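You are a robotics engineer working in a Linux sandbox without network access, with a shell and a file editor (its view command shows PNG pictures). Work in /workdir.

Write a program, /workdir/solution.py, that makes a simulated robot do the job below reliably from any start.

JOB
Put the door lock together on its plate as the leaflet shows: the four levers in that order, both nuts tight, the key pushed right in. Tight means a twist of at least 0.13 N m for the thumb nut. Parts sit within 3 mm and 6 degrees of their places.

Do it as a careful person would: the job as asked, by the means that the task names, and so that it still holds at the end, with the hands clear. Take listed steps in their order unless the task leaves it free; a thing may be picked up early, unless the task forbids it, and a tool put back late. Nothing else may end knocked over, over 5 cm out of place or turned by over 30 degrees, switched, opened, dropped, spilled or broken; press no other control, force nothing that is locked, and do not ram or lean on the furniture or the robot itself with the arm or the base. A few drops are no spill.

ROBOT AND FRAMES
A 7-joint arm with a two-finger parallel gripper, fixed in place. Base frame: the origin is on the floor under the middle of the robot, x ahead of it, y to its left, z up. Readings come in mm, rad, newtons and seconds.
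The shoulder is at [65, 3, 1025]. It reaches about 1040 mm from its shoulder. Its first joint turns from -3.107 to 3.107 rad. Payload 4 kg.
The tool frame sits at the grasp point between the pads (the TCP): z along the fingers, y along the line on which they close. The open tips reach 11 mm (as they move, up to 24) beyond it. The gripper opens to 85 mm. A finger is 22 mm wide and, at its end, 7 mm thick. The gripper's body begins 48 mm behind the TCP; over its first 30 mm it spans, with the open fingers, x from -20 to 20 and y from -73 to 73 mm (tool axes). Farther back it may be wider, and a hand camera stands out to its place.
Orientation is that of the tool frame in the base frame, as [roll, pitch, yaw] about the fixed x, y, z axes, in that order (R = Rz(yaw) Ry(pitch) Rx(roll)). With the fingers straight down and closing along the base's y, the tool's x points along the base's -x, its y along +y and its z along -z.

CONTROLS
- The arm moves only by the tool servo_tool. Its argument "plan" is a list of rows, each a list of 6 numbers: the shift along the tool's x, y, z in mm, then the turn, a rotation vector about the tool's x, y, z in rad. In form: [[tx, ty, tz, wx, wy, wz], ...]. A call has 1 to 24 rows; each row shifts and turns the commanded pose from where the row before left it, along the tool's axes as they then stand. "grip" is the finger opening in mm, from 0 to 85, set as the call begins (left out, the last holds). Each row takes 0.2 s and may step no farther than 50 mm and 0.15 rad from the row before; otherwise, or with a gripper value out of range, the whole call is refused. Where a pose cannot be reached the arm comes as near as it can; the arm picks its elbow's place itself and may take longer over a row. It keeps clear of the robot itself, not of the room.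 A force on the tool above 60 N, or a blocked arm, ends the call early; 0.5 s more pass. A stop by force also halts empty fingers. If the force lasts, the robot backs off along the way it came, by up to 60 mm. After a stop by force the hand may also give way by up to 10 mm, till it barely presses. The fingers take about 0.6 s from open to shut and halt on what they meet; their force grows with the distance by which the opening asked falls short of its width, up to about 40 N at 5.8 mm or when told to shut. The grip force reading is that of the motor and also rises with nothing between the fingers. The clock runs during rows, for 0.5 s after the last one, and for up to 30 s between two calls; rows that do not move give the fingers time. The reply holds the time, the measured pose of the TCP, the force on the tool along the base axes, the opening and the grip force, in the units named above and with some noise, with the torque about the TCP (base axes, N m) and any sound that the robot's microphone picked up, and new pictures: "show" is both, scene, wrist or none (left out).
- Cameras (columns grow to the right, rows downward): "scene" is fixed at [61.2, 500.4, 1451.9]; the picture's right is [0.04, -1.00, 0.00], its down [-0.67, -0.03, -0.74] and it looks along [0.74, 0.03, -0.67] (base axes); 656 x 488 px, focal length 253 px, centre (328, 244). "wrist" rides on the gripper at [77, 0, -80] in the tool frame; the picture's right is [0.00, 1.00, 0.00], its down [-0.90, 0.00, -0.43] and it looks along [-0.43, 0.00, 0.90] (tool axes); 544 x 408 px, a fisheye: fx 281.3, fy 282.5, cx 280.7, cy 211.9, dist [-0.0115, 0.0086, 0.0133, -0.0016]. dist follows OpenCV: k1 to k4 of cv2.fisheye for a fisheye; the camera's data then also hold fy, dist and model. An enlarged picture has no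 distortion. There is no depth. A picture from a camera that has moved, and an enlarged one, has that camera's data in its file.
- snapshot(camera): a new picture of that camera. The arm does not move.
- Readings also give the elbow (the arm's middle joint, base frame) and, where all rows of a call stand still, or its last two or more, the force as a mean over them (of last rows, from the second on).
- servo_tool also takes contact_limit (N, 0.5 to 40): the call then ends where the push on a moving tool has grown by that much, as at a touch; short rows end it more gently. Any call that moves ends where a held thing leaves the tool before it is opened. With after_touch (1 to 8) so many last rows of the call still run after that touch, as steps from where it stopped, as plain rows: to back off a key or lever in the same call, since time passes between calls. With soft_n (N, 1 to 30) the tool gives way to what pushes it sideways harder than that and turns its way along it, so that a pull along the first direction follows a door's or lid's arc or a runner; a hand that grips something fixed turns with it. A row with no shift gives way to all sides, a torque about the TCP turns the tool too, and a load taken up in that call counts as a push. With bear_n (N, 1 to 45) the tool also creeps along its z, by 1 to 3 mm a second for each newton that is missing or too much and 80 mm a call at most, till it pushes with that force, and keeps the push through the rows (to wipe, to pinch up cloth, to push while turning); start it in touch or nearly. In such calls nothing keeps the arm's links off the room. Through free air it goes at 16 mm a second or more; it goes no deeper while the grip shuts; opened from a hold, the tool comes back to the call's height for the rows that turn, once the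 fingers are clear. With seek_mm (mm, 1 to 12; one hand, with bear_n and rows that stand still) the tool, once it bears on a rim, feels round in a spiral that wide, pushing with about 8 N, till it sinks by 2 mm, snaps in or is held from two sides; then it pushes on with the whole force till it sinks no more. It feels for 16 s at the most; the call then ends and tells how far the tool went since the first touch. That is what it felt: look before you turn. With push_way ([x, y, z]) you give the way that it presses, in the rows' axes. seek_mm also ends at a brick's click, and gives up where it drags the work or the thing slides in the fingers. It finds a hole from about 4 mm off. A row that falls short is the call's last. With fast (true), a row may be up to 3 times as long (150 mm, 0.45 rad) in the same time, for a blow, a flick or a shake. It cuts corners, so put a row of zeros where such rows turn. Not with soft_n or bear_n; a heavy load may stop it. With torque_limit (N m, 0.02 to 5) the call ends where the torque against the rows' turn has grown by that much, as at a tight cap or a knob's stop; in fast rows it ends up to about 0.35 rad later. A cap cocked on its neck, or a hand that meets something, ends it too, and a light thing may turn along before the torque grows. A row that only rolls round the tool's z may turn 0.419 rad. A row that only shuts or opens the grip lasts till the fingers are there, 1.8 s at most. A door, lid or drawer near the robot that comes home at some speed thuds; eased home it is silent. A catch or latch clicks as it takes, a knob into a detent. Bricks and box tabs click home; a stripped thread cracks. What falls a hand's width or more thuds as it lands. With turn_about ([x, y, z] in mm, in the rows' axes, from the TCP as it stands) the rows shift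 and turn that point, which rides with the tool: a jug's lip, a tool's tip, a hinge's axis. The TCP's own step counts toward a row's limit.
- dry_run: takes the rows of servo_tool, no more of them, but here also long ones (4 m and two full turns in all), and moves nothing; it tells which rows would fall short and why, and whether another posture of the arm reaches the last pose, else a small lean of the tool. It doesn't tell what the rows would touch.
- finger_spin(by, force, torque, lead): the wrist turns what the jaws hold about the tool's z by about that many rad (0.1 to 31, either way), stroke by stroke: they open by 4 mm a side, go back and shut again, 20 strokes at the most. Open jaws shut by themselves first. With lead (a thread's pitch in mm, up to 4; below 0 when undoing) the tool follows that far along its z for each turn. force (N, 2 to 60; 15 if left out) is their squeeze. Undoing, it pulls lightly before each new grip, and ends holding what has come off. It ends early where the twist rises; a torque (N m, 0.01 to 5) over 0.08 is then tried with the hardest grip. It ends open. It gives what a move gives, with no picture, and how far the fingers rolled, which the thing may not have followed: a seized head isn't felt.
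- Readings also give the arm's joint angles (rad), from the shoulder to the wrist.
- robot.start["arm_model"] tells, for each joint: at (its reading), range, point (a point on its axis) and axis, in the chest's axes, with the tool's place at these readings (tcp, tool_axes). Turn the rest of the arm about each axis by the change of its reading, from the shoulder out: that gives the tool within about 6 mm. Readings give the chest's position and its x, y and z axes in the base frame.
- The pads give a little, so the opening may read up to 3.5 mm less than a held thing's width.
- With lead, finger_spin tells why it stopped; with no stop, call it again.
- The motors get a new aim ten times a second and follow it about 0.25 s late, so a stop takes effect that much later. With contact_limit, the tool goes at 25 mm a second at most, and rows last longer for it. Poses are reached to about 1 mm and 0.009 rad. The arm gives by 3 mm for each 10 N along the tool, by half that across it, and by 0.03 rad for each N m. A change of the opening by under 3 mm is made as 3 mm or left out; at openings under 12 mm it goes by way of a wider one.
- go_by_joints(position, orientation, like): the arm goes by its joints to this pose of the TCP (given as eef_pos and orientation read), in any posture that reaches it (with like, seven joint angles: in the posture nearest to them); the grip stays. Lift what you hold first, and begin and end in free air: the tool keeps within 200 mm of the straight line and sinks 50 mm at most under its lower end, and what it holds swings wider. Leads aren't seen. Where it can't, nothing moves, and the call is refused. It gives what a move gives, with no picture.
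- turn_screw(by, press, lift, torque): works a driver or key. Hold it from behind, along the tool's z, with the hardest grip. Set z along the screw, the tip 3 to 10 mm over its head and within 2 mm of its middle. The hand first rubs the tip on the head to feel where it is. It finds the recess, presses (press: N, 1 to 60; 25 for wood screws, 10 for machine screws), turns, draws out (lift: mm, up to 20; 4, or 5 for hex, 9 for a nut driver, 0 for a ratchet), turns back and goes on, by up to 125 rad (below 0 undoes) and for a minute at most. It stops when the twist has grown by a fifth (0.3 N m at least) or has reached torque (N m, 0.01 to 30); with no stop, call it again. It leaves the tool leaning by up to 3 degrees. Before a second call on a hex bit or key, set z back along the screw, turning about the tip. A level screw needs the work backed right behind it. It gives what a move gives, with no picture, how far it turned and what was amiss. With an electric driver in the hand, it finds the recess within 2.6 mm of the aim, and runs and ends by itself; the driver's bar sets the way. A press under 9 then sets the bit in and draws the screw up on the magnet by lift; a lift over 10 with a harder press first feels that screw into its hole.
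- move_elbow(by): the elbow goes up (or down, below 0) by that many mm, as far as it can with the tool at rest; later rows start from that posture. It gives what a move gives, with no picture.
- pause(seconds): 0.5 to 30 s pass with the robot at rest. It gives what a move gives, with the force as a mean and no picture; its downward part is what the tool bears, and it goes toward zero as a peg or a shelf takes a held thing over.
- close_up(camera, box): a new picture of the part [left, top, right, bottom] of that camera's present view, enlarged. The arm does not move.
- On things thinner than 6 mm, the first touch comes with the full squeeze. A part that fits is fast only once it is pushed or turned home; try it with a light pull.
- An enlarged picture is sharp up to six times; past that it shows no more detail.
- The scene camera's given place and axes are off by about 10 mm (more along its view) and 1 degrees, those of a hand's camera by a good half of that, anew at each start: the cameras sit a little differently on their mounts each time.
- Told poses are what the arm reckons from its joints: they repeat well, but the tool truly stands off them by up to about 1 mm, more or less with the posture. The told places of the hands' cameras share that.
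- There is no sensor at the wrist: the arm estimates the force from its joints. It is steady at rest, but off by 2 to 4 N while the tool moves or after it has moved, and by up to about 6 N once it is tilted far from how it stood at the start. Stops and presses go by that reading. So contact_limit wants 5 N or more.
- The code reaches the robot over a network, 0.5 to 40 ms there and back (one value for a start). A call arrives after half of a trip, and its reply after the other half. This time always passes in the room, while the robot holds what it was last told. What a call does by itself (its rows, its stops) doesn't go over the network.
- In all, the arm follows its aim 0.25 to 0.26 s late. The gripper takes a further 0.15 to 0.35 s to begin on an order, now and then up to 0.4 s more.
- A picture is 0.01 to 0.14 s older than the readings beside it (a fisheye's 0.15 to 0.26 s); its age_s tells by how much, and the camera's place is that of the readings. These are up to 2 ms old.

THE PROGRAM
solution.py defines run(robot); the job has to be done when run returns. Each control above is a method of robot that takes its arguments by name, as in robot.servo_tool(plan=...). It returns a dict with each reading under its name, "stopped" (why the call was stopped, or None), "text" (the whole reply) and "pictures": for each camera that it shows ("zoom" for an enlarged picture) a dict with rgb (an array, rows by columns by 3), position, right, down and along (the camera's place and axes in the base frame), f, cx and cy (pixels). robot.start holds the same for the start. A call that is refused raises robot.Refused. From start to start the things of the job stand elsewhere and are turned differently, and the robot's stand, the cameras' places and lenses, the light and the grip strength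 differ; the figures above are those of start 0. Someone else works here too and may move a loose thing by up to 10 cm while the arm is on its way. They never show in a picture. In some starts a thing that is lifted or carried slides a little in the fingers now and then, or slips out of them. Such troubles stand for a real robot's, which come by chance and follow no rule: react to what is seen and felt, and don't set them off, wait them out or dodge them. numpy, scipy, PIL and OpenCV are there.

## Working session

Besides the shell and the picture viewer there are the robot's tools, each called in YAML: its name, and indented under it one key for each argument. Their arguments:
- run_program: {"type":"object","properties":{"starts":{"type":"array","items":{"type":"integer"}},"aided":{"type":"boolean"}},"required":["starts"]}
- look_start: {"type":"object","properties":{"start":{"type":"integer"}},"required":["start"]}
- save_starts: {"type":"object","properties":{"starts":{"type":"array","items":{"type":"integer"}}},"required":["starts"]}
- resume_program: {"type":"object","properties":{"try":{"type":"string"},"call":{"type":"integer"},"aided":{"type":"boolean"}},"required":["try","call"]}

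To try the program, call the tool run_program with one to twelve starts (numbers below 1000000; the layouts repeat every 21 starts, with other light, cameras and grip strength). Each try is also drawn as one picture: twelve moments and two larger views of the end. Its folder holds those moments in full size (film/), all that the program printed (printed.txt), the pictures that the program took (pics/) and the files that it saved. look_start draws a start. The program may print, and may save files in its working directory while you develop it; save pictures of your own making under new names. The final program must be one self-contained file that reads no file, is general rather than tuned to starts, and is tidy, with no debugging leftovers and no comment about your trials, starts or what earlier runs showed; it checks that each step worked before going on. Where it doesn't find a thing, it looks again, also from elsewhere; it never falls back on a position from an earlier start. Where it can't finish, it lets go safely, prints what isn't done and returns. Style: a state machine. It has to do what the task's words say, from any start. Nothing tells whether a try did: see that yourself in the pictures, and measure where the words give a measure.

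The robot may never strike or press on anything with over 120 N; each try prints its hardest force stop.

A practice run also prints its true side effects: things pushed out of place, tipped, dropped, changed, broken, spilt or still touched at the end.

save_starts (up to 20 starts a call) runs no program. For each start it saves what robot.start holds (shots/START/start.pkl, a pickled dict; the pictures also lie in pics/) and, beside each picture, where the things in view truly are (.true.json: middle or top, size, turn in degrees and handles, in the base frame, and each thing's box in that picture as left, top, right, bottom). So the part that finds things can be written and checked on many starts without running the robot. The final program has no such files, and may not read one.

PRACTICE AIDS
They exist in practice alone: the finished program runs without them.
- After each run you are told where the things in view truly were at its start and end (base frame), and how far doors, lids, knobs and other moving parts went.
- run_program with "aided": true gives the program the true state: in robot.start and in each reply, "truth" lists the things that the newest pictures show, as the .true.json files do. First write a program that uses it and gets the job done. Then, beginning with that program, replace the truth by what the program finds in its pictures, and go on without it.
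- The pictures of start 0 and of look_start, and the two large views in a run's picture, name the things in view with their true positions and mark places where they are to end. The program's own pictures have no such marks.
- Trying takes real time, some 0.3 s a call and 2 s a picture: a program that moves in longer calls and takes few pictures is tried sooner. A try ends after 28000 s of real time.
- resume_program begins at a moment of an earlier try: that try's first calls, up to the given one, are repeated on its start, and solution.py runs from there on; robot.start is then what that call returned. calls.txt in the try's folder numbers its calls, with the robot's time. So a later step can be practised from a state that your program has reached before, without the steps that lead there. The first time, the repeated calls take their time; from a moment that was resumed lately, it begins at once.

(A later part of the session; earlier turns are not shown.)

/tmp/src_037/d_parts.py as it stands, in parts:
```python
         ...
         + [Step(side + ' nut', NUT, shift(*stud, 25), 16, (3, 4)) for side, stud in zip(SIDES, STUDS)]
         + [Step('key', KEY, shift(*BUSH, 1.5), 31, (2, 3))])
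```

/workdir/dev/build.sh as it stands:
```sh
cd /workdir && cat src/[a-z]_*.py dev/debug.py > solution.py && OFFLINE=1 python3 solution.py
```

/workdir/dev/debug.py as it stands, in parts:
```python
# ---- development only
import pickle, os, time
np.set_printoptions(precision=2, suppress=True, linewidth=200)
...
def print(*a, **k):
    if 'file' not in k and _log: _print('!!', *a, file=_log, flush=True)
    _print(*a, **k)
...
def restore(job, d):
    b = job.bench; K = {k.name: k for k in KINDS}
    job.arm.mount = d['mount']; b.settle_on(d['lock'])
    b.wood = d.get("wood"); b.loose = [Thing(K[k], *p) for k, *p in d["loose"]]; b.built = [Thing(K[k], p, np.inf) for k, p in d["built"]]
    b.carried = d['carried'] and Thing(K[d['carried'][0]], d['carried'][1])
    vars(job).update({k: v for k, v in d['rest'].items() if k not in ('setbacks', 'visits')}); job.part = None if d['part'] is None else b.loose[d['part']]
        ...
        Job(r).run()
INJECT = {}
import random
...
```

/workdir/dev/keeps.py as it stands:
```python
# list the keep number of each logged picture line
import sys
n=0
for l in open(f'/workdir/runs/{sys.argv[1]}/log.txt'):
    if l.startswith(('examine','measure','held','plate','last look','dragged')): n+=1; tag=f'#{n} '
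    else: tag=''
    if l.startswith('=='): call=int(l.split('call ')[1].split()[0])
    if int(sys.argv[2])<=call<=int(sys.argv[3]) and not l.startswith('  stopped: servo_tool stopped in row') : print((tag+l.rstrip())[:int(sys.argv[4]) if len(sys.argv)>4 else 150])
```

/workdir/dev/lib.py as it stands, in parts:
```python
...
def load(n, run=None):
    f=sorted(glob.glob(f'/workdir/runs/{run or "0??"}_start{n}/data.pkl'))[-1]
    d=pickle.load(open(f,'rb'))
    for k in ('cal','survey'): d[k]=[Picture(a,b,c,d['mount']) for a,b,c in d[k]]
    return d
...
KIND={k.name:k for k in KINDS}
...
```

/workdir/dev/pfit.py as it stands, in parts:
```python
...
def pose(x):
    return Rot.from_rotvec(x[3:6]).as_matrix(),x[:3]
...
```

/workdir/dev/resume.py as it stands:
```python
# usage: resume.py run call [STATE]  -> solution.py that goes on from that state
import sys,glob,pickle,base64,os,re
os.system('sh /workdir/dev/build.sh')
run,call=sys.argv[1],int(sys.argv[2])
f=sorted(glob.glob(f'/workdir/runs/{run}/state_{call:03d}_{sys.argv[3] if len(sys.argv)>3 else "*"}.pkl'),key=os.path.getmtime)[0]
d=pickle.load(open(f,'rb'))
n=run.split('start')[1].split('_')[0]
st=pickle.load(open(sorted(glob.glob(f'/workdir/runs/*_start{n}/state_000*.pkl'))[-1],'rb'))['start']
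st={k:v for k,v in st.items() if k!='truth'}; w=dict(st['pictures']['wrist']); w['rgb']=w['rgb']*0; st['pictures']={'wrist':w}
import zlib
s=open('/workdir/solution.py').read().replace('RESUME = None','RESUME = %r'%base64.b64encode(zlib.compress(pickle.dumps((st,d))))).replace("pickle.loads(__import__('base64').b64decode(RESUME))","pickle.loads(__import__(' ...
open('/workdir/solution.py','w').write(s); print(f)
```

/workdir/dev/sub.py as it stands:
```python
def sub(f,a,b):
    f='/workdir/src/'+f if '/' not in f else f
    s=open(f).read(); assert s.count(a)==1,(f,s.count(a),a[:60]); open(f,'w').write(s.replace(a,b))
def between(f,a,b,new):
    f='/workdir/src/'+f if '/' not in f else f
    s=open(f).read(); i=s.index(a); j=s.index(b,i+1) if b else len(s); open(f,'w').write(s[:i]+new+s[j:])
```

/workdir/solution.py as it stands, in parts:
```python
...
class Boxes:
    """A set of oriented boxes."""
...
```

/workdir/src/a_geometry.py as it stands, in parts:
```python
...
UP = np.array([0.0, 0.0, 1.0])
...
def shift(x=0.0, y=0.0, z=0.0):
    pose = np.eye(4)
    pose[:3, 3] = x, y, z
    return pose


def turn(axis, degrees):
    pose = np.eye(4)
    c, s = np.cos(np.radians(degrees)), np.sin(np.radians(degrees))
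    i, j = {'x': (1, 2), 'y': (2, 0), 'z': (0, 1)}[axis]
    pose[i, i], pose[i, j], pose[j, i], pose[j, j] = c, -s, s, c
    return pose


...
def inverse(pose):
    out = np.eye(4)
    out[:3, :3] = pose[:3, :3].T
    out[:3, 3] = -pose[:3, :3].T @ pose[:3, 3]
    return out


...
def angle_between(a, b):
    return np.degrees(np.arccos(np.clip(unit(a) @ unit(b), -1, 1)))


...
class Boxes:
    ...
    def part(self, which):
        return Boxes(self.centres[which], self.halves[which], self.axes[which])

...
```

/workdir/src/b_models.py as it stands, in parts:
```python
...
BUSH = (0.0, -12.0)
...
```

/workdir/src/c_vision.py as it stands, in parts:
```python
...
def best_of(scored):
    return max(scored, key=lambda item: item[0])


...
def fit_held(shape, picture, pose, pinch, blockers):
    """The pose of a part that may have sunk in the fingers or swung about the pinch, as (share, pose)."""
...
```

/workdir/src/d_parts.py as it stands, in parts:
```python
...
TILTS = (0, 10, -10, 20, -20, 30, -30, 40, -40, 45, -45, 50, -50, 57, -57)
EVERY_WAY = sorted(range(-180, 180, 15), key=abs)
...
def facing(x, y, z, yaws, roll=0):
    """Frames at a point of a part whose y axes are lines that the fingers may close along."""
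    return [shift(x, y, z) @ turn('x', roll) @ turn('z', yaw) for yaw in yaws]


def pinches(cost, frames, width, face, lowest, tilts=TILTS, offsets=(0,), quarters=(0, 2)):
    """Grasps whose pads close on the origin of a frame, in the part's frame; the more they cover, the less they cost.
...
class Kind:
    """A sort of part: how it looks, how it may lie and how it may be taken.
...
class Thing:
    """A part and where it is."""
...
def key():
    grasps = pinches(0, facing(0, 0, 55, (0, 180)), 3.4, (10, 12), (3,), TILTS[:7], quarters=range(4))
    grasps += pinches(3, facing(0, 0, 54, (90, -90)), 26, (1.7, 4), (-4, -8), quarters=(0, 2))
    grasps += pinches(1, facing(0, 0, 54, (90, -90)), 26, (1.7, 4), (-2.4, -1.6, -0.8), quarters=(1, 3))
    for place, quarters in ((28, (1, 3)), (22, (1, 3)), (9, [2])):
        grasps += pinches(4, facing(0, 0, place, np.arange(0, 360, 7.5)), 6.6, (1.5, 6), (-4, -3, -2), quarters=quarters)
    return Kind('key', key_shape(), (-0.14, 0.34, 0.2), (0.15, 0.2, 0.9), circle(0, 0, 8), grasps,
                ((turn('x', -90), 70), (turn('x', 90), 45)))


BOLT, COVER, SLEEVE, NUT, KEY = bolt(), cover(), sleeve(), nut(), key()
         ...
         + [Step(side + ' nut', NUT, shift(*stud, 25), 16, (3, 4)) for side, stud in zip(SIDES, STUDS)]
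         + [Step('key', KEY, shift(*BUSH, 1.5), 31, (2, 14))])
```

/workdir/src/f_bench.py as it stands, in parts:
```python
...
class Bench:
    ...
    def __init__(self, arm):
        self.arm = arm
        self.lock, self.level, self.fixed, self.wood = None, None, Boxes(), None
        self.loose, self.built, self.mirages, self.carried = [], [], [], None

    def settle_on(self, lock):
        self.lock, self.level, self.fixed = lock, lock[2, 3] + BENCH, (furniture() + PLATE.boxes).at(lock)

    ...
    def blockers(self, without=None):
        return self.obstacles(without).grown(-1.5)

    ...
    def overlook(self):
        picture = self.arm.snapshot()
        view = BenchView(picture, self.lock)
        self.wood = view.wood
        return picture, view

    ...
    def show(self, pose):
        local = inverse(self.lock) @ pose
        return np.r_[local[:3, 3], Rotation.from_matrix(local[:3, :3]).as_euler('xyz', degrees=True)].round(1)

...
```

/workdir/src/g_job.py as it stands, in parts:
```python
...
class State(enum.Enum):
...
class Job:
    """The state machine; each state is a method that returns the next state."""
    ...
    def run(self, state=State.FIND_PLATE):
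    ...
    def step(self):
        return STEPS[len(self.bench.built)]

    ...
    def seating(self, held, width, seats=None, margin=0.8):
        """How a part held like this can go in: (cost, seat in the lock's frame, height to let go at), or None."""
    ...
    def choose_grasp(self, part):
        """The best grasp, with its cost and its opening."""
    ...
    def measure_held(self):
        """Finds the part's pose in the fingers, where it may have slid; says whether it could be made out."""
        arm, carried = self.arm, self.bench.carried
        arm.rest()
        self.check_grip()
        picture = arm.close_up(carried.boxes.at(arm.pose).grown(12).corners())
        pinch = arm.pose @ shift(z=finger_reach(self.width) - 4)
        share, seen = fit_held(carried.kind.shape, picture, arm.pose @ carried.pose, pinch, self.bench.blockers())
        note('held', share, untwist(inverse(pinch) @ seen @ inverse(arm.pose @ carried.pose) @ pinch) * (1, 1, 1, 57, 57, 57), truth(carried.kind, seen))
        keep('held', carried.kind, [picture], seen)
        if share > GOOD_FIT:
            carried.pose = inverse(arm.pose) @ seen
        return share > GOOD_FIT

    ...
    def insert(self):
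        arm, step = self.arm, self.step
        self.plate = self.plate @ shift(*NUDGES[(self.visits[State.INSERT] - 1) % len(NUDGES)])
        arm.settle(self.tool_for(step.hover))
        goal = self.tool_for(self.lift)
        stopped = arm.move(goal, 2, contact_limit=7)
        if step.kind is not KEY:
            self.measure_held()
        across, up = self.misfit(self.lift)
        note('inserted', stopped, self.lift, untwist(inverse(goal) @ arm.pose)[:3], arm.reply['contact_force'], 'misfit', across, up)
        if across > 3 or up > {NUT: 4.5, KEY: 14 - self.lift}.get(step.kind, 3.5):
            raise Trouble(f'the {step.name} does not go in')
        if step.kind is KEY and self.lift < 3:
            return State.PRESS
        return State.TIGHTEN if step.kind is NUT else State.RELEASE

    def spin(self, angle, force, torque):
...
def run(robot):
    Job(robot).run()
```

```bash
cd /workdir && cut -c1-170 runs/040_start5/log.txt | head -60; python3 dev/resume.py 037_start8 115 RECOVER
```

```text
== CHECK key t=1850 call 758 cpu 1
measure key 0.23 [  3.4 -18.2  11.6   2.    1.4 -14.9] 2 False T:OFF d=[104.6  60.9  61. ] tilt=2/89 yaw-136
!! check: the key does not sit right
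== HUNT key t=1871 call 768 cpu 2
measure key 0.29 [  5.  -18.7   6.5   2.   -2.9 -19.9] 2 False T:OFF d=[105.7  61.5  55.9] tilt=3/89 yaw-141
examine key 3668 0.5 [  24.4  -19.    73.3 -148.8   18.7  -84.2] False T:OFF d=[86.4 22.8 63.6] tilt=144/89 yaw+154
examine key 3668 0.68 [149.3 -34.8 -22.5 -89.1 -13.  121.7] True T:ok d=[-0.3 -1.4 -3.2] tilt=89/89 yaw+0
examine key 3668 0.54 [-54.4   8.7  56.3 142.8  -7.1 -24.9] True T:OFF d=[157.5  95.8  44.2] tilt=142/89 yaw-146
examine key 3668 0.56 [146.8 -33.9 -20.8 -85.7 -19.9 121.6] True T:ok d=[ 1.1 -0.3  0.2] tilt=85/89 yaw+0
examine key 3668 0.57 [-57.8  23.3  40.1 122.8   1.3  -6.6] True T:OFF d=[163.6  93.4  35.7] tilt=122/89 yaw-128
examine key 3668 0.61 [-57.3 -23.1  42.5 123.4 -22.  173.2] True T:OFF d=[169.   88.7  39.4] tilt=120/89 yaw+51
examine key 3668 0.51 [  16.9  -29.    56.7 -139.8    5.9  -98.4] True T:OFF d=[72.6 39.8 49.1] tilt=139/89 yaw+139
examine key 3668 0.67 [-61.8 -29.8  36.3 152.9 -67.3  29.3] True T:OFF d=[124.9  88.2  40.3] tilt=110/89 yaw-92
examine key 3668 0.61 [-52.9 -29.   62.9 158.5 -65.2  23.1] True T:OFF d=[119.4  82.   65.4] tilt=113/89 yaw-98
== LOCATE key t=1880 call 783 cpu 56
measure key 0.85 [147.7 -35.1 -19.9 -88.3 -12.9 121.8] 3 True T:ok d=[ 0.5 -0.  -0.2] tilt=88/89 yaw+0
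bow [101.18 -52.34 -74.86] 121.78 False
plan 22.48 False
== PICK key t=1946 call 794 cpu 61
grasp [   5.3  -19.8   28.  -105.    90.     0. ] 6.6 18.6
last look 1.06 [-0.08 -0.34  0.95  0.    0.   -0.  ]
at grasp [ 0.19 -0.44 -0.38 -0.    0.   -0.  ] [-2.0, -0.6, 2.3]
gripped 6.4 37.6 [-0.9, 0.2, 1.8]
== ALIGN key t=1975 call 806 cpu 61
== SET_DOWN key t=1975 call 806 cpu 61
held 0.75 [ 0.01 -0.73 -0.14 -0.27 -0.94 -0.17] T:ok d=[ 0.8 -0.4  0.4] tilt=87/88 yaw+0
spot [ 116.3  -16.3  -18.5  -90.     0.  -135. ] 14.0 [135.4 -36.8   3.2 179.   -0.1 135.2] [np.float64(-25.8), np.float64(-27.2), np.float64(-25.8), np.float64(-24.8), n
== HUNT key t=2016 call 815 cpu 83
measure key 0.1 [149.  -43.5  -2.6 -68.7 -87.8 100.3] 2 True T:OFF d=[-4.2 28.5 14.1] tilt=89/90 yaw-125
examine key 3668 0.54 [  69.7  -37.8   63.  -137.7    2.5   15.1] False T:OFF d=[72.6 36.3 56.1] tilt=137/90 yaw+149
examine key 3668 0.92 [ 114.5  -16.6  -19.5  -90.2  -14.6 -134.1] True T:ok d=[ 0.8 -0.5 -0.9] tilt=90/90 yaw+0
== LOCATE key t=2034 call 829 cpu 94
measure key 0.87 [ 115.2  -16.4  -18.4  -90.6  -14.  -133.9] 3 True T:ok d=[ 0.5 -1.2 -0.1] tilt=90/90 yaw+0
bow [154.7  -42.65 -75.51] 226.11 False
last look 0.85 [ 0.41  0.46 -0.   -0.    0.    0.  ]
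plan 20.33 False
== PICK key t=2061 call 839 cpu 99
grasp [  5.2 -19.6  38.6 180.   40.  -75. ] 6.6 14
last look 0.93 [-0.55  0.96 -0.71 -0.    0.    0.  ]
at grasp [ 0.87  0.43 -0.75  0.   -0.    0.  ] [-4.1, 0.9, 8.8]
gripped 6.4 37.8 [-3.9, 3.8, 9.4]
== ALIGN key t=2098 call 854 cpu 99
held 0.59 [ -0.4   -0.65   2.2    0.19 -14.73   0.18] T:ok d=[ 1.6 -0.1 -0.3] tilt=14/3 yaw-13
plate 0.8 [ 0.35  0.99 -0.01  0.01  0.   -0.  ]
held 0.57 [-0.17  1.17 -1.78  0.   12.22 -0.12] T:ok d=[ 2.7  0.1 -0.7] tilt=11/12 yaw-13
plate 0.91 [ 0.42  0.29 -0.01 -0.    0.    0.02]
held 0.6 [ -0.01  -1.1    1.65   0.19 -12.83   0.18] T:ok d=[ 0.4  0.3 -0.4] tilt=12/0 yaw-13
plate 0.82 [ 0.42  0.55 -0.04  0.01  0.    0.  ]
held 0.57 [ -0.05   0.08   1.17   0.56 -44.68   0.08] T:OFF d=[-5.4  4.3  0.4] tilt=44/13 yaw-9
plate 0.89 [0.35 0.51 0.08 0.   0.   0.02]
!! align: the key does not come to rest in the fingers
== RECOVER key t=2135 call 873 cpu 111
== ALIGN key t=2139 call 874 cpu 111
held 0.68 [-0.04  0.   -1.32  0.25 -1.35  0.18] T:OFF d=[-3.   3.5  7. ] tilt=1/57 yaw-14
plate 0.98 [-0.24  0.07  0.03  0.01 -0.    0.07]
== INSERT key t=2144 call 879 cpu 113
inserted False 8.3 [ 0.99  0.38 -3.14] [-1.5, -0.8, 5.4] misfit 0.47 3.31
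== RELEASE key t=2158 call 884 cpu 113
== CHECK key t=2164 call 886 cpu 113
measure key 0.27 [  2.2 -18.7  21.5  -1.2  -0.6 -13.6] 2 True T:OFF d=[-9.   6.1 23.1] tilt=1/86 yaw-27
/workdir/runs/037_start8/state_115_RECOVER.pkl
```

```bash
cd /workdir && python3 dev/keeps.py 040_start5 839 1200 165 | grep -v "examine" | sed -n '1,14p;20,140p'
```

```text
== PICK key t=2061 call 839 cpu 99
grasp [  5.2 -19.6  38.6 180.   40.  -75. ] 6.6 14
#20 last look 0.93 [-0.55  0.96 -0.71 -0.    0.    0.  ]
at grasp [ 0.87  0.43 -0.75  0.   -0.    0.  ] [-4.1, 0.9, 8.8]
gripped 6.4 37.8 [-3.9, 3.8, 9.4]
== ALIGN key t=2098 call 854 cpu 99
#21 held 0.59 [ -0.4   -0.65   2.2    0.19 -14.73   0.18] T:ok d=[ 1.6 -0.1 -0.3] tilt=14/3 yaw-13
#22 plate 0.8 [ 0.35  0.99 -0.01  0.01  0.   -0.  ]
#23 held 0.57 [-0.17  1.17 -1.78  0.   12.22 -0.12] T:ok d=[ 2.7  0.1 -0.7] tilt=11/12 yaw-13
#24 plate 0.91 [ 0.42  0.29 -0.01 -0.    0.    0.02]
#25 held 0.6 [ -0.01  -1.1    1.65   0.19 -12.83   0.18] T:ok d=[ 0.4  0.3 -0.4] tilt=12/0 yaw-13
#26 plate 0.82 [ 0.42  0.55 -0.04  0.01  0.    0.  ]
#27 held 0.57 [ -0.05   0.08   1.17   0.56 -44.68   0.08] T:OFF d=[-5.4  4.3  0.4] tilt=44/13 yaw-9
#28 plate 0.89 [0.35 0.51 0.08 0.   0.   0.02]
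== INSERT key t=2144 call 879 cpu 113
inserted False 8.3 [ 0.99  0.38 -3.14] [-1.5, -0.8, 5.4] misfit 0.47 3.31
== RELEASE key t=2158 call 884 cpu 113
== CHECK key t=2164 call 886 cpu 113
#31 measure key 0.27 [  2.2 -18.7  21.5  -1.2  -0.6 -13.6] 2 True T:OFF d=[-9.   6.1 23.1] tilt=1/86 yaw-27
!! check: the key does not sit right
== HUNT key t=2175 call 894 cpu 114
#32 measure key 0.27 [  2.4 -17.   18.   -0.1   2.8  15.8] 2 True T:OFF d=[-10.2   2.7  19.5] tilt=2/86 yaw+2
== LOCATE key t=2184 call 909 cpu 169
#42 measure key 0.88 [  6.9 -41.2  27.3 -86.5   3.7  13.7] 3 True T:ok d=[ 0.9 -0.7  0.1] tilt=86/86 yaw+0
bow [ -5.91  24.17 -25.84] 13.68 False
#43 last look 0.96 [-0.51  0.59 -0.47  0.   -0.   -0.  ]
plan 26.15 False
== PICK key t=2251 call 921 cpu 176
grasp [ -0.  -21.1  57.  180.   80.  -90. ] 26 38
#44 last look 0.98 [-0.27  0.08 -0.01  0.   -0.    0.  ]
at grasp [ 0.47  0.47 -0.04 -0.   -0.   -0.  ] [-1.1, -0.4, 0.2]
gripped 26.0 31.2 [-1.0, -0.3, 0.3]
== ALIGN key t=2281 call 935 cpu 176
== SET_DOWN key t=2281 call 935 cpu 176
#45 held 1.01 [ 0.09  0.74  0.04  0.74  1.39 -0.34] T:ok d=[ 0.3 -0.5  0.1] tilt=87/87 yaw+0
spot [-46.5 -80.  -18.5 -90.    0.   90. ] 0.0 [-102.6  -79.5    3.4  179.    -8.5   -0.2] [np.float64(-30.8), np.float64(-13.5), np.float64(-31.8), np.float64(-30.8
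== HUNT key t=2319 call 941 cpu 199
== LOCATE key t=2322 call 952 cpu 248
#55 measure key 0.89 [-46.2 -79.1 -18.4 -89.9  13.8  89.9] 3 True T:ok d=[-0.1 -0.6  0.3] tilt=89/90 yaw+0
bow [-101.21  -66.97  -74.88] 89.86 False
#56 last look 0.87 [-0.25  0.37  0.72 -0.   -0.    0.  ]
plan 20.8 False
== PICK key t=2403 call 967 cpu 253
grasp [  -4.8  -18.1   40.4  180.    33.  -105. ] 6.6 14
#57 last look 0.99 [-0.34  0.18 -0.    0.    0.   -0.  ]
at grasp [ 0.08  0.17  0.95  0.   -0.   -0.01] [-1.0, -0.7, -0.7]
gripped 6.4 37.4 [-0.8, -0.1, -1.5]
== ALIGN key t=2438 call 982 cpu 254
#58 held 0.55 [-0.22  2.72  0.62 -0.28  0.61  0.2 ] T:ok d=[ 1.9 -1.4 -0. ] tilt=0/1 yaw+19
!! align: the key cannot be made out in the fingers
== RECOVER key t=2452 call 988 cpu 256
== ALIGN key t=2456 call 989 cpu 256
#59 held 0.57 [-0.8   0.16  1.24 -0.04 -0.11 -0.04] T:ok d=[ 0.1 -3.3 -0.3] tilt=0/1 yaw+19
#60 plate 0.85 [ 0.25  0.39  0.04 -0.   -0.    0.04]
== INSERT key t=2461 call 994 cpu 259
inserted True 10.4 [-3.37 -0.46 -4.62] [-0.7, -0.6, 0.3] misfit 0.69 5.74
!! insert: the key does not go in
== RECOVER key t=2474 call 999 cpu 259
== ALIGN key t=2477 call 1001 cpu 259
#61 held 0.64 [-0.06  0.08 -0.08  0.11  0.5  -0.02] T:ok d=[ 0.5 -3.1 -0.2] tilt=0/1 yaw+23
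#62 plate 0.86 [ 0.27  0.33  0.01 -0.   -0.    0.05]
== INSERT key t=2481 call 1006 cpu 262
inserted True 10.4 [-3.06 -0.37 -4.85] [-2.0, 0.0, 1.4] misfit 0.47 5.86
!! insert: the key does not go in
== RECOVER key t=2495 call 1011 cpu 262
== ALIGN key t=2498 call 1013 cpu 262
#63 held 0.74 [-0.09  0.13 -0.04  0.12  0.41  0.03] T:ok d=[ 0.6 -3.1 -0.3] tilt=0/1 yaw+22
#64 plate 0.85 [ 0.27  0.42  0.07  0.   -0.    0.04]
== INSERT key t=2501 call 1017 cpu 265
inserted False 11.1 [-3.68  0.34 -3.77] [-3.7, 1.3, 7.1] misfit 1.19 5.3
!! insert: the key does not go in
== RECOVER key t=2514 call 1022 cpu 265
== ALIGN key t=2517 call 1024 cpu 265
#65 held 0.71 [ 0.24  0.01 -0.29  0.13 -0.27  0.04] T:ok d=[ 0.7 -2.9 -0.6] tilt=0/1 yaw+23
#66 plate 0.77 [ 0.29  0.4   0.05  0.01 -0.    0.05]
== INSERT key t=2521 call 1028 cpu 268
inserted True 11.1 [-3.86  0.7  -3.69] [-1.0, 0.4, 0.8] misfit 1.39 5.26
!! insert: the key does not go in
== RECOVER key t=2534 call 1033 cpu 268
== ALIGN key t=2537 call 1035 cpu 268
#67 held 0.71 [ 0.01  0.03 -0.09  0.19  0.31 -0.02] T:ok d=[-0.1 -3.1 -0. ] tilt=0/1 yaw+24
#68 plate 0.73 [ 0.45  0.59  0.14  0.01 -0.    0.03]
== INSERT key t=2540 call 1039 cpu 271
inserted True 11.1 [-2.82 -0.03 -4.17] [-0.6, 0.3, 0.7] misfit 0.4 5.28
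!! insert: the key does not go in
== RECOVER key t=2554 call 1044 cpu 271
== ALIGN key t=2557 call 1046 cpu 271
#69 held 0.6 [-1.33 -0.05  0.24 -0.02  3.61  0.05] T:OFF d=[ 1.1 -4.7  0. ] tilt=3/1 yaw+24
#70 plate 0.83 [0.53 0.36 0.12 0.01 0.   0.01]
== SET_DOWN key t=2560 call 1050 cpu 274
#71 held 0.63 [ 1.24  0.1  -0.11  0.13 -3.54  0.01] T:ok d=[ 0.2 -3.1 -0.1] tilt=0/1 yaw+24
spot [-46.5 -80.  -18.5 -90.    0.   90. ] 14.0 [ -82.   -83.9    9.  -164.5  -40.9  -13.7] [np.float64(-13.5), np.float64(-36.8), np.float64(-36.8), np.float64(-39.
== HUNT key t=2613 call 1057 cpu 303
#72 measure key 0.65 [-50.4 -78.2 -20.  -87.6 -16.6  84.1] 2 True T:ok d=[ 0.5 -0.5  0.1] tilt=87/88 yaw+0
== LOCATE key t=2646 call 1069 cpu 304
#73 measure key 0.72 [-50.4 -78.8 -19.5 -88.2 -12.2  83.7] 3 True T:ok d=[ 0.4 -0.5  0.2] tilt=88/88 yaw+0
bow [-105.03  -61.17  -74.34] 83.7 False
plan 20.25 False
== PICK key t=2686 call 1088 cpu 310
grasp [  5.2 -19.6  38.6 180.   40.  -75. ] 6.6 14
#76 last look 0.95 [-0.43  0.35  0.03  0.    0.    0.  ]
at grasp [ 0.37  0.1   0.19 -0.    0.    0.  ] [-1.8, -2.2, 2.6]
gripped 6.4 37.8 [-2.7, -2.3, 1.6]
== ALIGN key t=2720 call 1103 cpu 310
#77 held 0.8 [-0.14 -0.36  0.49  0.38  0.09 -0.72] T:ok d=[ 0.8 -2.2  0.2] tilt=0/2 yaw-4
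#78 plate 0.84 [ 0.33  0.85  0.04  0.    0.   -0.  ]
== INSERT key t=2729 call 1108 cpu 313
inserted False 11.8 [ 0.19  0.21 -0.22] [-2.1, 0.3, 1.9] misfit 0.62 -0.07
== RELEASE key t=2742 call 1113 cpu 313
== CHECK key t=2747 call 1115 cpu 313
#79 measure key 0.62 [-2.4 -8.5  0.2 -0.7 -0.8 15.8] 2 True T:ok d=[ 2.4 -0.2 -0.2] tilt=1/6 yaw+1
bow [-3.26  3.94 -1.29] 15.76 False
!! check: the key does not sit right
== LOCATE key t=2756 call 1121 cpu 314
#80 measure key 0.81 [  0.4 -13.1  -0.6  -5.8  -2.3  15.9] 3 True T:ok d=[ 0.2  0.4 -1. ] tilt=6/6 yaw+1
bow [-3.23  3.63 -2.42] 15.9 False
#81 last look 0.94 [-0.13 -0.47 -0.05  0.   -0.    0.  ]
plan 0.73 False
== PICK key t=2764 call 1129 cpu 314
grasp [  0.    0.   69.9 180.    0.    0. ] 3.4 15.4
#82 last look 0.68 [ 0.46 -0.93 -0.06  0.    0.   -0.01]
at grasp [ 0.04 -0.11  0.39 -0.   -0.    0.  ] [-2.0, -0.4, 0.0]
gripped 4.0 35.8 [-0.4, -0.8, 0.3]
== PRESS key t=2787 call 1140 cpu 314
press False -2.37 [-2.2, 1.1, 4.7]
unloaded [0.48 0.13 2.31 0.24 0.08 0.19] [-2.4, 0.1, 5.2]
== RELEASE key t=2794 call 1144 cpu 314
== CHECK key t=2800 call 1146 cpu 314
#83 measure key 0.99 [ -0.5 -11.1   0.6   4.2   2.9   0.7] 2 True T:ok d=[0.2 0.1 0.8] tilt=5/5 yaw+1
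bow [ 2.35 -3.07 -1.12] 0.71 True
== FINISH  t=2806 call 1150 cpu 315
!! The lock is assembled.
```

```bash
cd /workdir && cat dev/show3.py; python3 dev/show3.py 0.6 040_start5:20,21,23,57,58,63,76,77
```

```text
# show3.py scale run:n,n run:n ...
exec(open('/workdir/dev/lib.py').read())
sc=float(sys.argv[1]); ims=[]
for a in sys.argv[2:]:
    run,ns=a.split(':')
    for n in ns.split(','):
        f=glob.glob(f'/workdir/runs/{run}/keep_{int(n):03d}_*.pkl')[0]; tag,k,ps,pose=kept(f)
        for p in ps: ims.append(cv2.resize(overlay(p,[(k.shape if k else PLATE,pose)],run[4:]+' '+f.split('keep_')[1][:-4],.75),None,fx=sc,fy=sc,interpolation=cv2.INTER_AREA))
tile(ims,min(len(ims),int(1700/(544*sc))))
```

View /workdir/dev/t1.png

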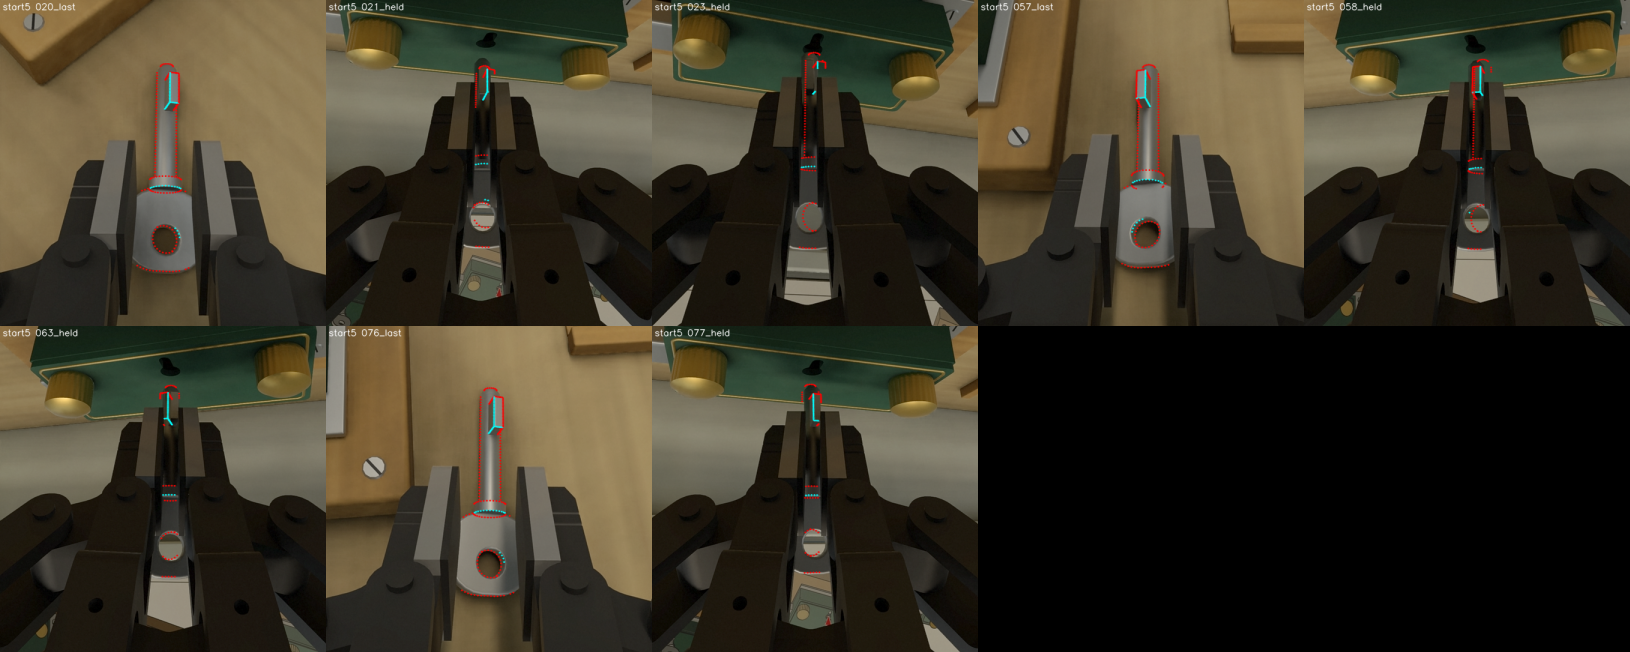

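```bash
cd /workdir && python3 - <<'EOF'
exec(open('/workdir/dev/sub.py').read())
J='g_job.py'
between('d_parts.py', "    grasps += pinches(1, facing(0, 0, 54, (90, -90))", "    return Kind('key'", '''    for roll in (0, 7, -7, 14, -14, 20, -20):
        frames = facing(0, 0, 55, (90 + roll, roll - 90))
        grasps += pinches(1 + abs(roll) / 10, frames, 26, (1.7, 4), (-4, -3.2, -2.4, -1.6), quarters=(1, 3))
    grasps += pinches(15, facing(0, 0, 28, EVERY_WAY), 6.6, (1.5, 6), (-3, -2), TILTS[:5], quarters=(1, 3))
''')
sub('d_parts.py', "shift(*BUSH, 1.5), 31, (2, 14))", "shift(*BUSH, 1.5), 31, (2, 3))")
sub(J, '''KEY: 14 - self.lift}''', '''KEY: 12}''')
sub(J, '''        if step.kind is KEY and self.lift < 3:
            return State.PRESS
        return State.TIGHTEN if step.kind is NUT else State.RELEASE
''', '''        return {NUT: State.TIGHTEN, KEY: State.PRESS}.get(step.kind, State.RELEASE)
''')
sub(J, '''        share, seen = fit_held(carried.kind.shape, picture, arm.pose @ carried.pose, pinch, self.bench.blockers())
''', '''        rolls = (0, 7, -7, 14, -14) if carried.kind is KEY and self.width > 20 else (0,)
        share, seen = best_of(fit_held(carried.kind.shape, picture, arm.pose @ carried.pose @ turn('z', roll), pinch, self.bench.blockers())
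                              for roll in rolls)
''')
sub('f_bench.py', "as_euler('xyz', degrees=True)].round(1)", "as_euler('xyz', degrees=True)].round(1)")
EOF
grep -n "^import pickle" dev/debug.py; sed -i 's/^import pickle, os, time/import pickle, os, time, warnings; warnings.simplefilter("ignore")/' dev/debug.py
cat > dev/t_grasp.py <<'EOF'
# t_grasp.py run call STATE : what choose_grasp says in that state
exec(open('/workdir/dev/lib.py').read())
import time
def job_at(run,call,state):
    d=pickle.load(open(sorted(glob.glob(f'/workdir/runs/{run}/state_{int(call):03d}_{state}.pkl'))[0],'rb'))
    n=run.split('start')[1]
    class R: start=pickle.load(open(sorted(glob.glob(f'/workdir/runs/*_start{n}/state_000*.pkl'))[-1],'rb'))['start']
    job=Job(R); b=job.bench; job.arm.mount=d['mount']; b.settle_on(d['lock']); job.arm.pose=d['pose']; job.arm.opening=d['opening']; b.wood=d.get('wood')
    b.loose=[Thing(KIND[k],*p) for k,*p in d['loose']]; b.built=[Thing(KIND[k],p,np.inf) for k,p in d['built']]
    b.carried=d['carried'] and Thing(KIND[d['carried'][0]],d['carried'][1]); vars(job).update(d['rest']); job.part=None if d['part'] is None else b.loose[d['part']]
    return job
if __name__=='__main__':
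  for a in sys.argv[1:]:
    job=job_at(*a.split(':')); t=time.time(); c,g,o=job.choose_grasp(job.part); b=job.bench
    print(a,b.show(job.part.pose),round(c,1),g and (b.show(b.lock@g.pose),g.width,round(g.cost,1),o,'lean',round(angle_between((job.part.pose@g.pose)[:3,2],-UP)),bool(job.seating(inverse(g.pose),g.width))),round(time.time()-t,1))
EOF
python3 dev/t_grasp.py 040_start5:{794,839,921,967,1088}:PICK 039_start5:{677,729}:PICK 2>&1 | grep -v -i warn
```

```text
4:import pickle, os, time
040_start5:794:PICK [147.7 -35.1 -19.9 -88.3 -12.9 121.8] 33.0 (array([   5.3,  -19.8,   28. , -105. ,   90. ,    0. ]), 6.6, np.float64(16.9), 18.6, 'lean', 3, False) 0.6
040_start5:839:PICK [ 115.2  -16.4  -18.4  -90.6  -14.  -133.9] 17.2 (array([  4.9, -19.6,  65.4, 180. ,  40. , -76. ]), 26, np.float64(12.1), 31.0, 'lean', 51, True) 0.6
040_start5:921:PICK [  6.9 -41.2  27.3 -86.5   3.7  13.7] 21.2 (array([ -0. , -21.1,  58. , 180. ,  80. , -90. ]), 26, np.float64(4.9), 38, 'lean', 7, False) 0.8
040_start5:967:PICK [-46.2 -79.1 -18.4 -89.9  13.8  89.9] 15.9 (array([  -4.5,  -18.2,   67.1,  180. ,   33. , -104. ]), 26, np.float64(12.6), 34, 'lean', 57, True) 1.2
040_start5:1088:PICK [-50.4 -78.8 -19.5 -88.2 -12.2  83.7] 15.8 (array([  4.7, -18.9,  65.3, 180. ,  40. , -76. ]), 26, np.float64(10.8), 31.0, 'lean', 48, True) 1.2
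039_start5:677:PICK [ 134.1 -156.3  -20.2  -87.1   14.3   47.9] 20.8 (array([ -4.5, -18.2,  55. , -76. ,  90. ,   0. ]), 26, np.float64(4.7), 38, 'lean', 3, False) 1.0
039_start5:729:PICK [ 153.  -137.9  -20.2  -87.    14.7   90.8] 14.7 (array([  -4.3,  -17.4,   66.8,  180. ,   33. , -104. ]), 26, np.float64(11.5), 34, 'lean', 54, True) 0.9
```

```bash
cd /workdir && python3 dev/resume.py 037_start5 650 RECOVER
```

```text
/workdir/runs/037_start5/state_650_RECOVER.pkl
```

resume_program:
  try: "037_start5"
  call: 650
  aided: true

```text
start 5: the program crashed; ended at 1561 s after 21 calls; force stops 0; side effects: none; picture: runs/041_start5/film.png
truly, at the start (base frame, mm): lock bolt middle [562.0, -307.0, 746.0], turned -54.0 degrees; brass lever middle [548.0, -377.0, 749.0], turned -135.0 degrees; blued lever middle [401.0, -306.0, 746.0], turned -139.0 degrees; copper lever middle [592.0, -428.0, 749.0], turned -141.0 degrees; black lever middle [480.0, -335.0, 749.0], turned -132.0 degrees; spacer sleeve middle [288.0, -472.0, 751.0], turned -35.0 degrees; spacer sleeve middle [538.0, -527.0, 751.0], turned -158.0 degrees; lock cover middle [291.0, -674.0, 752.0], turned 120.0 degrees; door key middle [168.0, -628.0, 775.0], turned -135.0 degrees; thumb nut middle [237.0, -460.0, 748.0], turned 53.0 degrees; thumb nut middle [269.0, -509.0, 748.0], turned -169.0 degrees; leaflet middle [553.0, -638.0, 995.0], turned -135.0 degrees
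truly, at the end (base frame, mm): lock bolt middle [417.0, -521.0, 769.0], turned -135.0 degrees; blued lever middle [429.0, -504.0, 771.0], turned -135.0 degrees; lock cover middle [417.0, -502.0, 776.0], turned -135.0 degrees; door key middle [406.0, -492.0, 796.0], turned -135.0 degrees; thumb nut middle [376.0, -523.0, 796.0], turned 159.0 degrees; thumb nut middle [438.0, -461.0, 796.0], turned -62.0 degrees; leaflet middle [553.0, -638.0, 995.0], turned -135.0 degrees; green drawer middle [108.0, -733.0, 784.0], turned -135.0 degrees; teal drawer middle [186.0, -811.0, 784.0], turned -135.0 degrees; cream drawer middle [87.0, -910.0, 784.0], turned -135.0 degrees; leaflet middle [208.0, -982.0, 995.0], turned -135.0 degrees
Traceback (most recent call last):
  File "solution.py", line 1878, in run
    job.run(State[d['state']])
    ~~~~~~~^^^^^^^^^^^^^^^^^^^
  File "solution.py", line 1313, in run
    state = getattr(self, state.name.lower())()
  File "solution.py", line 1753, in check
    part = self.bench.confirm(self.step.kind, seat)
  File "solution.py", line 1248, in confirm
    return thing if self.measure(thing, spins) else None
                    ~~~~~~~~~~~~^^^^^^^^^^^^^^
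  File "solution.py", line 1234, in measure
    note('measure', kind.name, share, self.show(pose), len(pictures), self.coloured(kind, pictures, pose, blockers), truth(kind, pose))
                                                                      ~~~~~~~~~~~~~^^^^^^^^^^^^^^^^^^^^^^^^^^^^^^^^
  File "solution.py", line 1184, in coloured
    tints = [picture.tint_of(kind.shape, pose, blockers) - self.wood for picture in pictures]
             ~~~~~~~~~~~~~~~~~~~~~~~~~~~~~~~~~~~~~~~~~~~~^~~~~~~~~~~
TypeError: unsupported operand type(s) for -: 'float' and 'NoneType'
```

```bash
cd /workdir; python3 dev/keeps.py 041_start5 0 2000 165 | grep -v "examine" | head -70;  python3 dev/resume.py 037_start8 115 RECOVER
```

```text
== RECOVER key t=1525 call 650 cpu 1
== ALIGN key t=1528 call 652 cpu 1
#1 held 0.98 [ 0.26  0.06 -0.1   0.21  0.77  0.1 ] T:ok d=[0.3 0.  0.1] tilt=1/1 yaw+0
#2 plate 1.06 [ 0.04  0.34  0.14 -0.   -0.    0.14]
== INSERT key t=1531 call 656 cpu 2
inserted False 2.0 [-0.15  0.16  0.3 ] [-2.1, 2.0, 0.8] misfit 0.26 -0.34
== PRESS key t=1543 call 661 cpu 2
press True -1.35 [-2.0, 0.3, 0.8]
unloaded [-0.07 -1.05  1.29 -0.41 -0.08  0.18] [-0.8, 0.2, 0.8]
== RELEASE key t=1550 call 665 cpu 2
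== CHECK key t=1556 call 667 cpu 2
/workdir/runs/037_start8/state_115_RECOVER.pkl
```

```bash
cd /workdir && python3 - <<'EOF'
exec(open('/workdir/dev/sub.py').read())
sub('f_bench.py', "None, None, Boxes(), None", "None, None, Boxes(), np.zeros(3)")
sub('/workdir/dev/debug.py', 'b.wood = d.get("wood"); ', 'b.wood = d["wood"] if "wood" in d else b.overlook()[1].wood; ')
EOF
cat > dev/inject.sh <<'EOF'
# inject.sh "python dict expression"
sh /workdir/dev/build.sh && python3 - "$1" <<'PY'
import sys
s=open('/workdir/solution.py').read().replace('INJECT = {}','INJECT = '+sys.argv[1]); open('/workdir/solution.py','w').write(s)
PY
EOF
sh dev/inject.sh "{s.name: 1 for s in STEPS}"
```

```text
(no output)
```

run_program:
  starts: [9,10,11,12]
  aided: true

```text
start 9: the program ran to its end; ended at 896 s after 471 calls; force stops 0; side effects: none; picture: runs/042_start9/film.png
truly, at the start (base frame, mm): lock bolt middle [260.0, 529.0, 746.0], turned -4.0 degrees; brass lever middle [301.0, 680.0, 749.0], turned -39.0 degrees; blued lever middle [207.0, 616.0, 749.0], turned -49.0 degrees; copper lever middle [367.0, 743.0, 749.0], turned -59.0 degrees; black lever middle [264.0, 646.0, 749.0], turned -45.0 degrees; spacer sleeve middle [484.0, 629.0, 751.0], turned -120.0 degrees; spacer sleeve middle [660.0, 370.0, 751.0], turned -134.0 degrees; lock cover middle [592.0, 427.0, 752.0], turned -103.0 degrees; door key middle [557.0, 309.0, 775.0], turned -45.0 degrees; thumb nut middle [442.0, 378.0, 748.0], turned -27.0 degrees; thumb nut middle [462.0, 312.0, 748.0], turned -95.0 degrees; green drawer middle [663.0, 250.0, 784.0], turned -45.0 degrees
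truly, at the end (base frame, mm): lock bolt middle [530.0, 488.0, 744.0], turned -135.0 degrees; brass lever middle [301.0, 680.0, 749.0], turned -39.0 degrees; blued lever middle [207.0, 616.0, 749.0], turned -49.0 degrees; copper lever middle [367.0, 743.0, 749.0], turned -59.0 degrees; black lever middle [264.0, 646.0, 749.0], turned -45.0 degrees; spacer sleeve middle [484.0, 629.0, 751.0], turned -120.0 degrees; spacer sleeve middle [660.0, 370.0, 751.0], turned -134.0 degrees; lock cover middle [592.0, 427.0, 752.0], turned -103.0 degrees; door key middle [557.0, 309.0, 775.0], turned -45.0 degrees; thumb nut middle [442.0, 378.0, 748.0], turned -27.0 degrees; thumb nut middle [462.0, 312.0, 748.0], turned -95.0 degrees
align: the arm was stopped on its way
set_down: the arm was stopped on its way
check: the bolt does not sit right
check: the bolt does not sit right
check: the bolt does not sit right
check: the bolt does not sit right
check: the bolt does not sit right
insert: the bolt does not go in
locate: the bolt is no longer in its place
locate: the bolt is no longer in its place
locate: the bolt is no longer in its place
locate: the bolt is no longer in its place
locate: the bolt is no longer in its place
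locate: the bolt is no longer in its place
Not done: bolt, brass lever, blued lever, copper lever, black lever, left sleeve, right sleeve, cover, left nut, right nut, key

start 10: the program ran to its end; ended at 1796 s after 899 calls; force stops 0; side effects: none; picture: runs/042_start10/film.png
truly, at the start (base frame, mm): lock bolt middle [468.0, 256.0, 746.0], turned 47.0 degrees; brass lever middle [377.0, 548.0, 749.0], turned -45.0 degrees; blued lever middle [258.0, 434.0, 746.0], turned -75.0 degrees; copper lever middle [417.0, 615.0, 749.0], turned -36.0 degrees; black lever middle [355.0, 498.0, 749.0], turned -46.0 degrees; spacer sleeve middle [520.0, 515.0, 751.0], turned -131.0 degrees; spacer sleeve middle [530.0, 236.0, 751.0], turned 123.0 degrees; lock cover middle [686.0, 293.0, 752.0], turned 73.0 degrees; door key middle [628.0, 168.0, 775.0], turned -45.0 degrees; thumb nut middle [591.0, 326.0, 748.0], turned -131.0 degrees; thumb nut middle [609.0, 88.0, 748.0], turned 140.0 degrees; leaflet middle [638.0, 553.0, 995.0], turned -45.0 degrees; green drawer middle [733.0, 108.0, 784.0], turned -45.0 degrees; teal drawer middle [811.0, 186.0, 784.0], turned -45.0 degrees
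truly, at the end (base frame, mm): lock bolt middle [520.0, 417.0, 769.0], turned -45.0 degrees; brass lever middle [506.0, 429.0, 768.0], turned -45.0 degrees; blued lever middle [505.0, 429.0, 771.0], turned -44.0 degrees; copper lever middle [505.0, 429.0, 774.0], turned -44.0 degrees; black lever middle [506.0, 429.0, 777.0], turned -44.0 degrees; spacer sleeve middle [506.0, 521.0, 746.0], turned 77.0 degrees; spacer sleeve middle [530.0, 236.0, 751.0], turned 123.0 degrees; lock cover middle [686.0, 293.0, 752.0], turned 73.0 degrees; door key middle [628.0, 168.0, 775.0], turned -45.0 degrees; thumb nut middle [591.0, 326.0, 748.0], turned -131.0 degrees; thumb nut middle [609.0, 88.0, 748.0], turned 140.0 degrees
align: the arm was stopped on its way
align: the arm was stopped on its way
align: the arm was stopped on its way
align: the arm was stopped on its way
set_down: the arm was stopped on its way
align: the arm was stopped on its way
locate: the sleeve cannot be reached
locate: the sleeve cannot be reached
locate: the sleeve cannot be reached
locate: the sleeve cannot be reached
locate: the sleeve cannot be reached
locate: the sleeve cannot be reached
locate: the sleeve cannot be reached
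locate: the sleeve cannot be reached
locate: the sleeve cannot be reached
locate: the sleeve cannot be reached
locate: the sleeve cannot be reached
locate: the sleeve cannot be reached
locate: the sleeve cannot be reached
locate: the sleeve cannot be reached
locate: the sleeve cannot be reached
Not done: left sleeve, right sleeve, cover, left nut, right nut, key

start 11: the program ran to its end; ended at 508 s after 241 calls; force stops 0; side effects: none; picture: runs/042_start11/film.png
truly, at the start (base frame, mm): lock bolt middle [360.0, 367.0, 752.0], turned 152.0 degrees; brass lever middle [388.0, 556.0, 749.0], turned -45.0 degrees; blued lever middle [291.0, 462.0, 749.0], turned -45.0 degrees; copper lever middle [465.0, 582.0, 748.0], turned -41.0 degrees; black lever middle [348.0, 494.0, 749.0], turned -40.0 degrees; spacer sleeve middle [462.0, 366.0, 751.0], turned 136.0 degrees; spacer sleeve middle [543.0, 235.0, 751.0], turned 46.0 degrees; lock cover middle [647.0, 385.0, 752.0], turned 112.0 degrees; door key middle [628.0, 168.0, 775.0], turned -45.0 degrees; thumb nut middle [485.0, 262.0, 748.0], turned 41.0 degrees; thumb nut middle [603.0, 320.0, 748.0], turned -155.0 degrees; leaflet middle [638.0, 553.0, 995.0], turned -45.0 degrees
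truly, at the end (base frame, mm): lock bolt middle [521.0, 417.0, 769.0], turned -45.0 degrees; brass lever middle [530.0, 524.0, 741.0], turned -38.0 degrees; blued lever middle [291.0, 462.0, 749.0], turned -45.0 degrees; copper lever middle [465.0, 582.0, 748.0], turned -41.0 degrees; black lever middle [348.0, 494.0, 749.0], turned -40.0 degrees; spacer sleeve middle [462.0, 366.0, 751.0], turned 136.0 degrees; spacer sleeve middle [543.0, 235.0, 751.0], turned 46.0 degrees; lock cover middle [647.0, 385.0, 752.0], turned 112.0 degrees; door key middle [628.0, 168.0, 775.0], turned -45.0 degrees; thumb nut middle [485.0, 262.0, 748.0], turned 41.0 degrees; thumb nut middle [603.0, 320.0, 748.0], turned -155.0 degrees; leaflet middle [638.0, 553.0, 995.0], turned -45.0 degrees
align: the arm was stopped on its way
align: the arm was stopped on its way
set_down: the arm was stopped on its way
locate: the brass lever cannot be looked at
locate: the brass lever cannot be looked at
locate: the brass lever cannot be looked at
locate: the brass lever cannot be looked at
locate: the brass lever cannot be looked at
locate: the brass lever cannot be looked at
locate: the brass lever cannot be looked at
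locate: the brass lever cannot be looked at
locate: the brass lever cannot be looked at
locate: the brass lever cannot be looked at
locate: the brass lever cannot be looked at
locate: the brass lever cannot be looked at
locate: the brass lever cannot be looked at
locate: the brass lever cannot be looked at
Not done: brass lever, blued lever, copper lever, black lever, left sleeve, right sleeve, cover, left nut, right nut, key

start 12: the program ran to its end; ended at 1211 s after 527 calls; force stops 0; side effects: none; picture: runs/042_start12/film.png
truly, at the start (base frame, mm): lock bolt middle [274.0, 416.0, 746.0], turned -31.0 degrees; brass lever middle [376.0, 545.0, 749.0], turned -41.0 degrees; blued lever middle [294.0, 462.0, 749.0], turned -48.0 degrees; copper lever middle [442.0, 611.0, 748.0], turned -51.0 degrees; black lever middle [329.0, 506.0, 749.0], turned -47.0 degrees; spacer sleeve middle [790.0, 282.0, 751.0], turned -172.0 degrees; spacer sleeve middle [482.0, 327.0, 751.0], turned -52.0 degrees; lock cover middle [630.0, 309.0, 752.0], turned 48.0 degrees; door key middle [628.0, 168.0, 775.0], turned -45.0 degrees; thumb nut middle [484.0, 238.0, 748.0], turned -180.0 degrees; thumb nut middle [519.0, 188.0, 748.0], turned -126.0 degrees; leaflet middle [633.0, 559.0, 995.0], turned -45.0 degrees; knurled nut middle [78.0, 552.0, 749.0], turned 135.0 degrees; knurled nut middle [117.0, 590.0, 749.0], turned 135.0 degrees; brass cap middle [159.0, 633.0, 746.0], turned 135.0 degrees
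truly, at the end (base frame, mm): lock bolt middle [519.0, 417.0, 769.0], turned -45.0 degrees; brass lever middle [506.0, 431.0, 768.0], turned -45.0 degrees; blued lever middle [504.0, 428.0, 771.0], turned -45.0 degrees; copper lever middle [479.0, 540.0, 741.0], turned -25.0 degrees; black lever middle [329.0, 506.0, 749.0], turned -46.0 degrees; spacer sleeve middle [790.0, 282.0, 751.0], turned -172.0 degrees; spacer sleeve middle [482.0, 327.0, 751.0], turned -52.0 degrees; lock cover middle [630.0, 309.0, 752.0], turned 48.0 degrees; door key middle [628.0, 168.0, 775.0], turned -45.0 degrees; thumb nut middle [484.0, 238.0, 748.0], turned -180.0 degrees; thumb nut middle [519.0, 188.0, 748.0], turned -126.0 degrees
the bolt seems to have moved
locate: the bolt is no longer in its place
align: the arm was stopped on its way
align: the arm was stopped on its way
align: the arm was stopped on its way
align: the arm was stopped on its way
locate: the copper lever cannot be reached
locate: the copper lever cannot be reached
locate: the copper lever cannot be reached
locate: the copper lever cannot be reached
locate: the copper lever cannot be reached
locate: the copper lever cannot be reached
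locate: the copper lever cannot be reached
locate: the copper lever cannot be reached
locate: the copper lever cannot be reached
locate: the copper lever cannot be reached
locate: the copper lever cannot be reached
locate: the copper lever cannot be reached
locate: the copper lever cannot be reached
Not done: copper lever, black lever, left sleeve, right sleeve, cover, left nut, right nut, key
```

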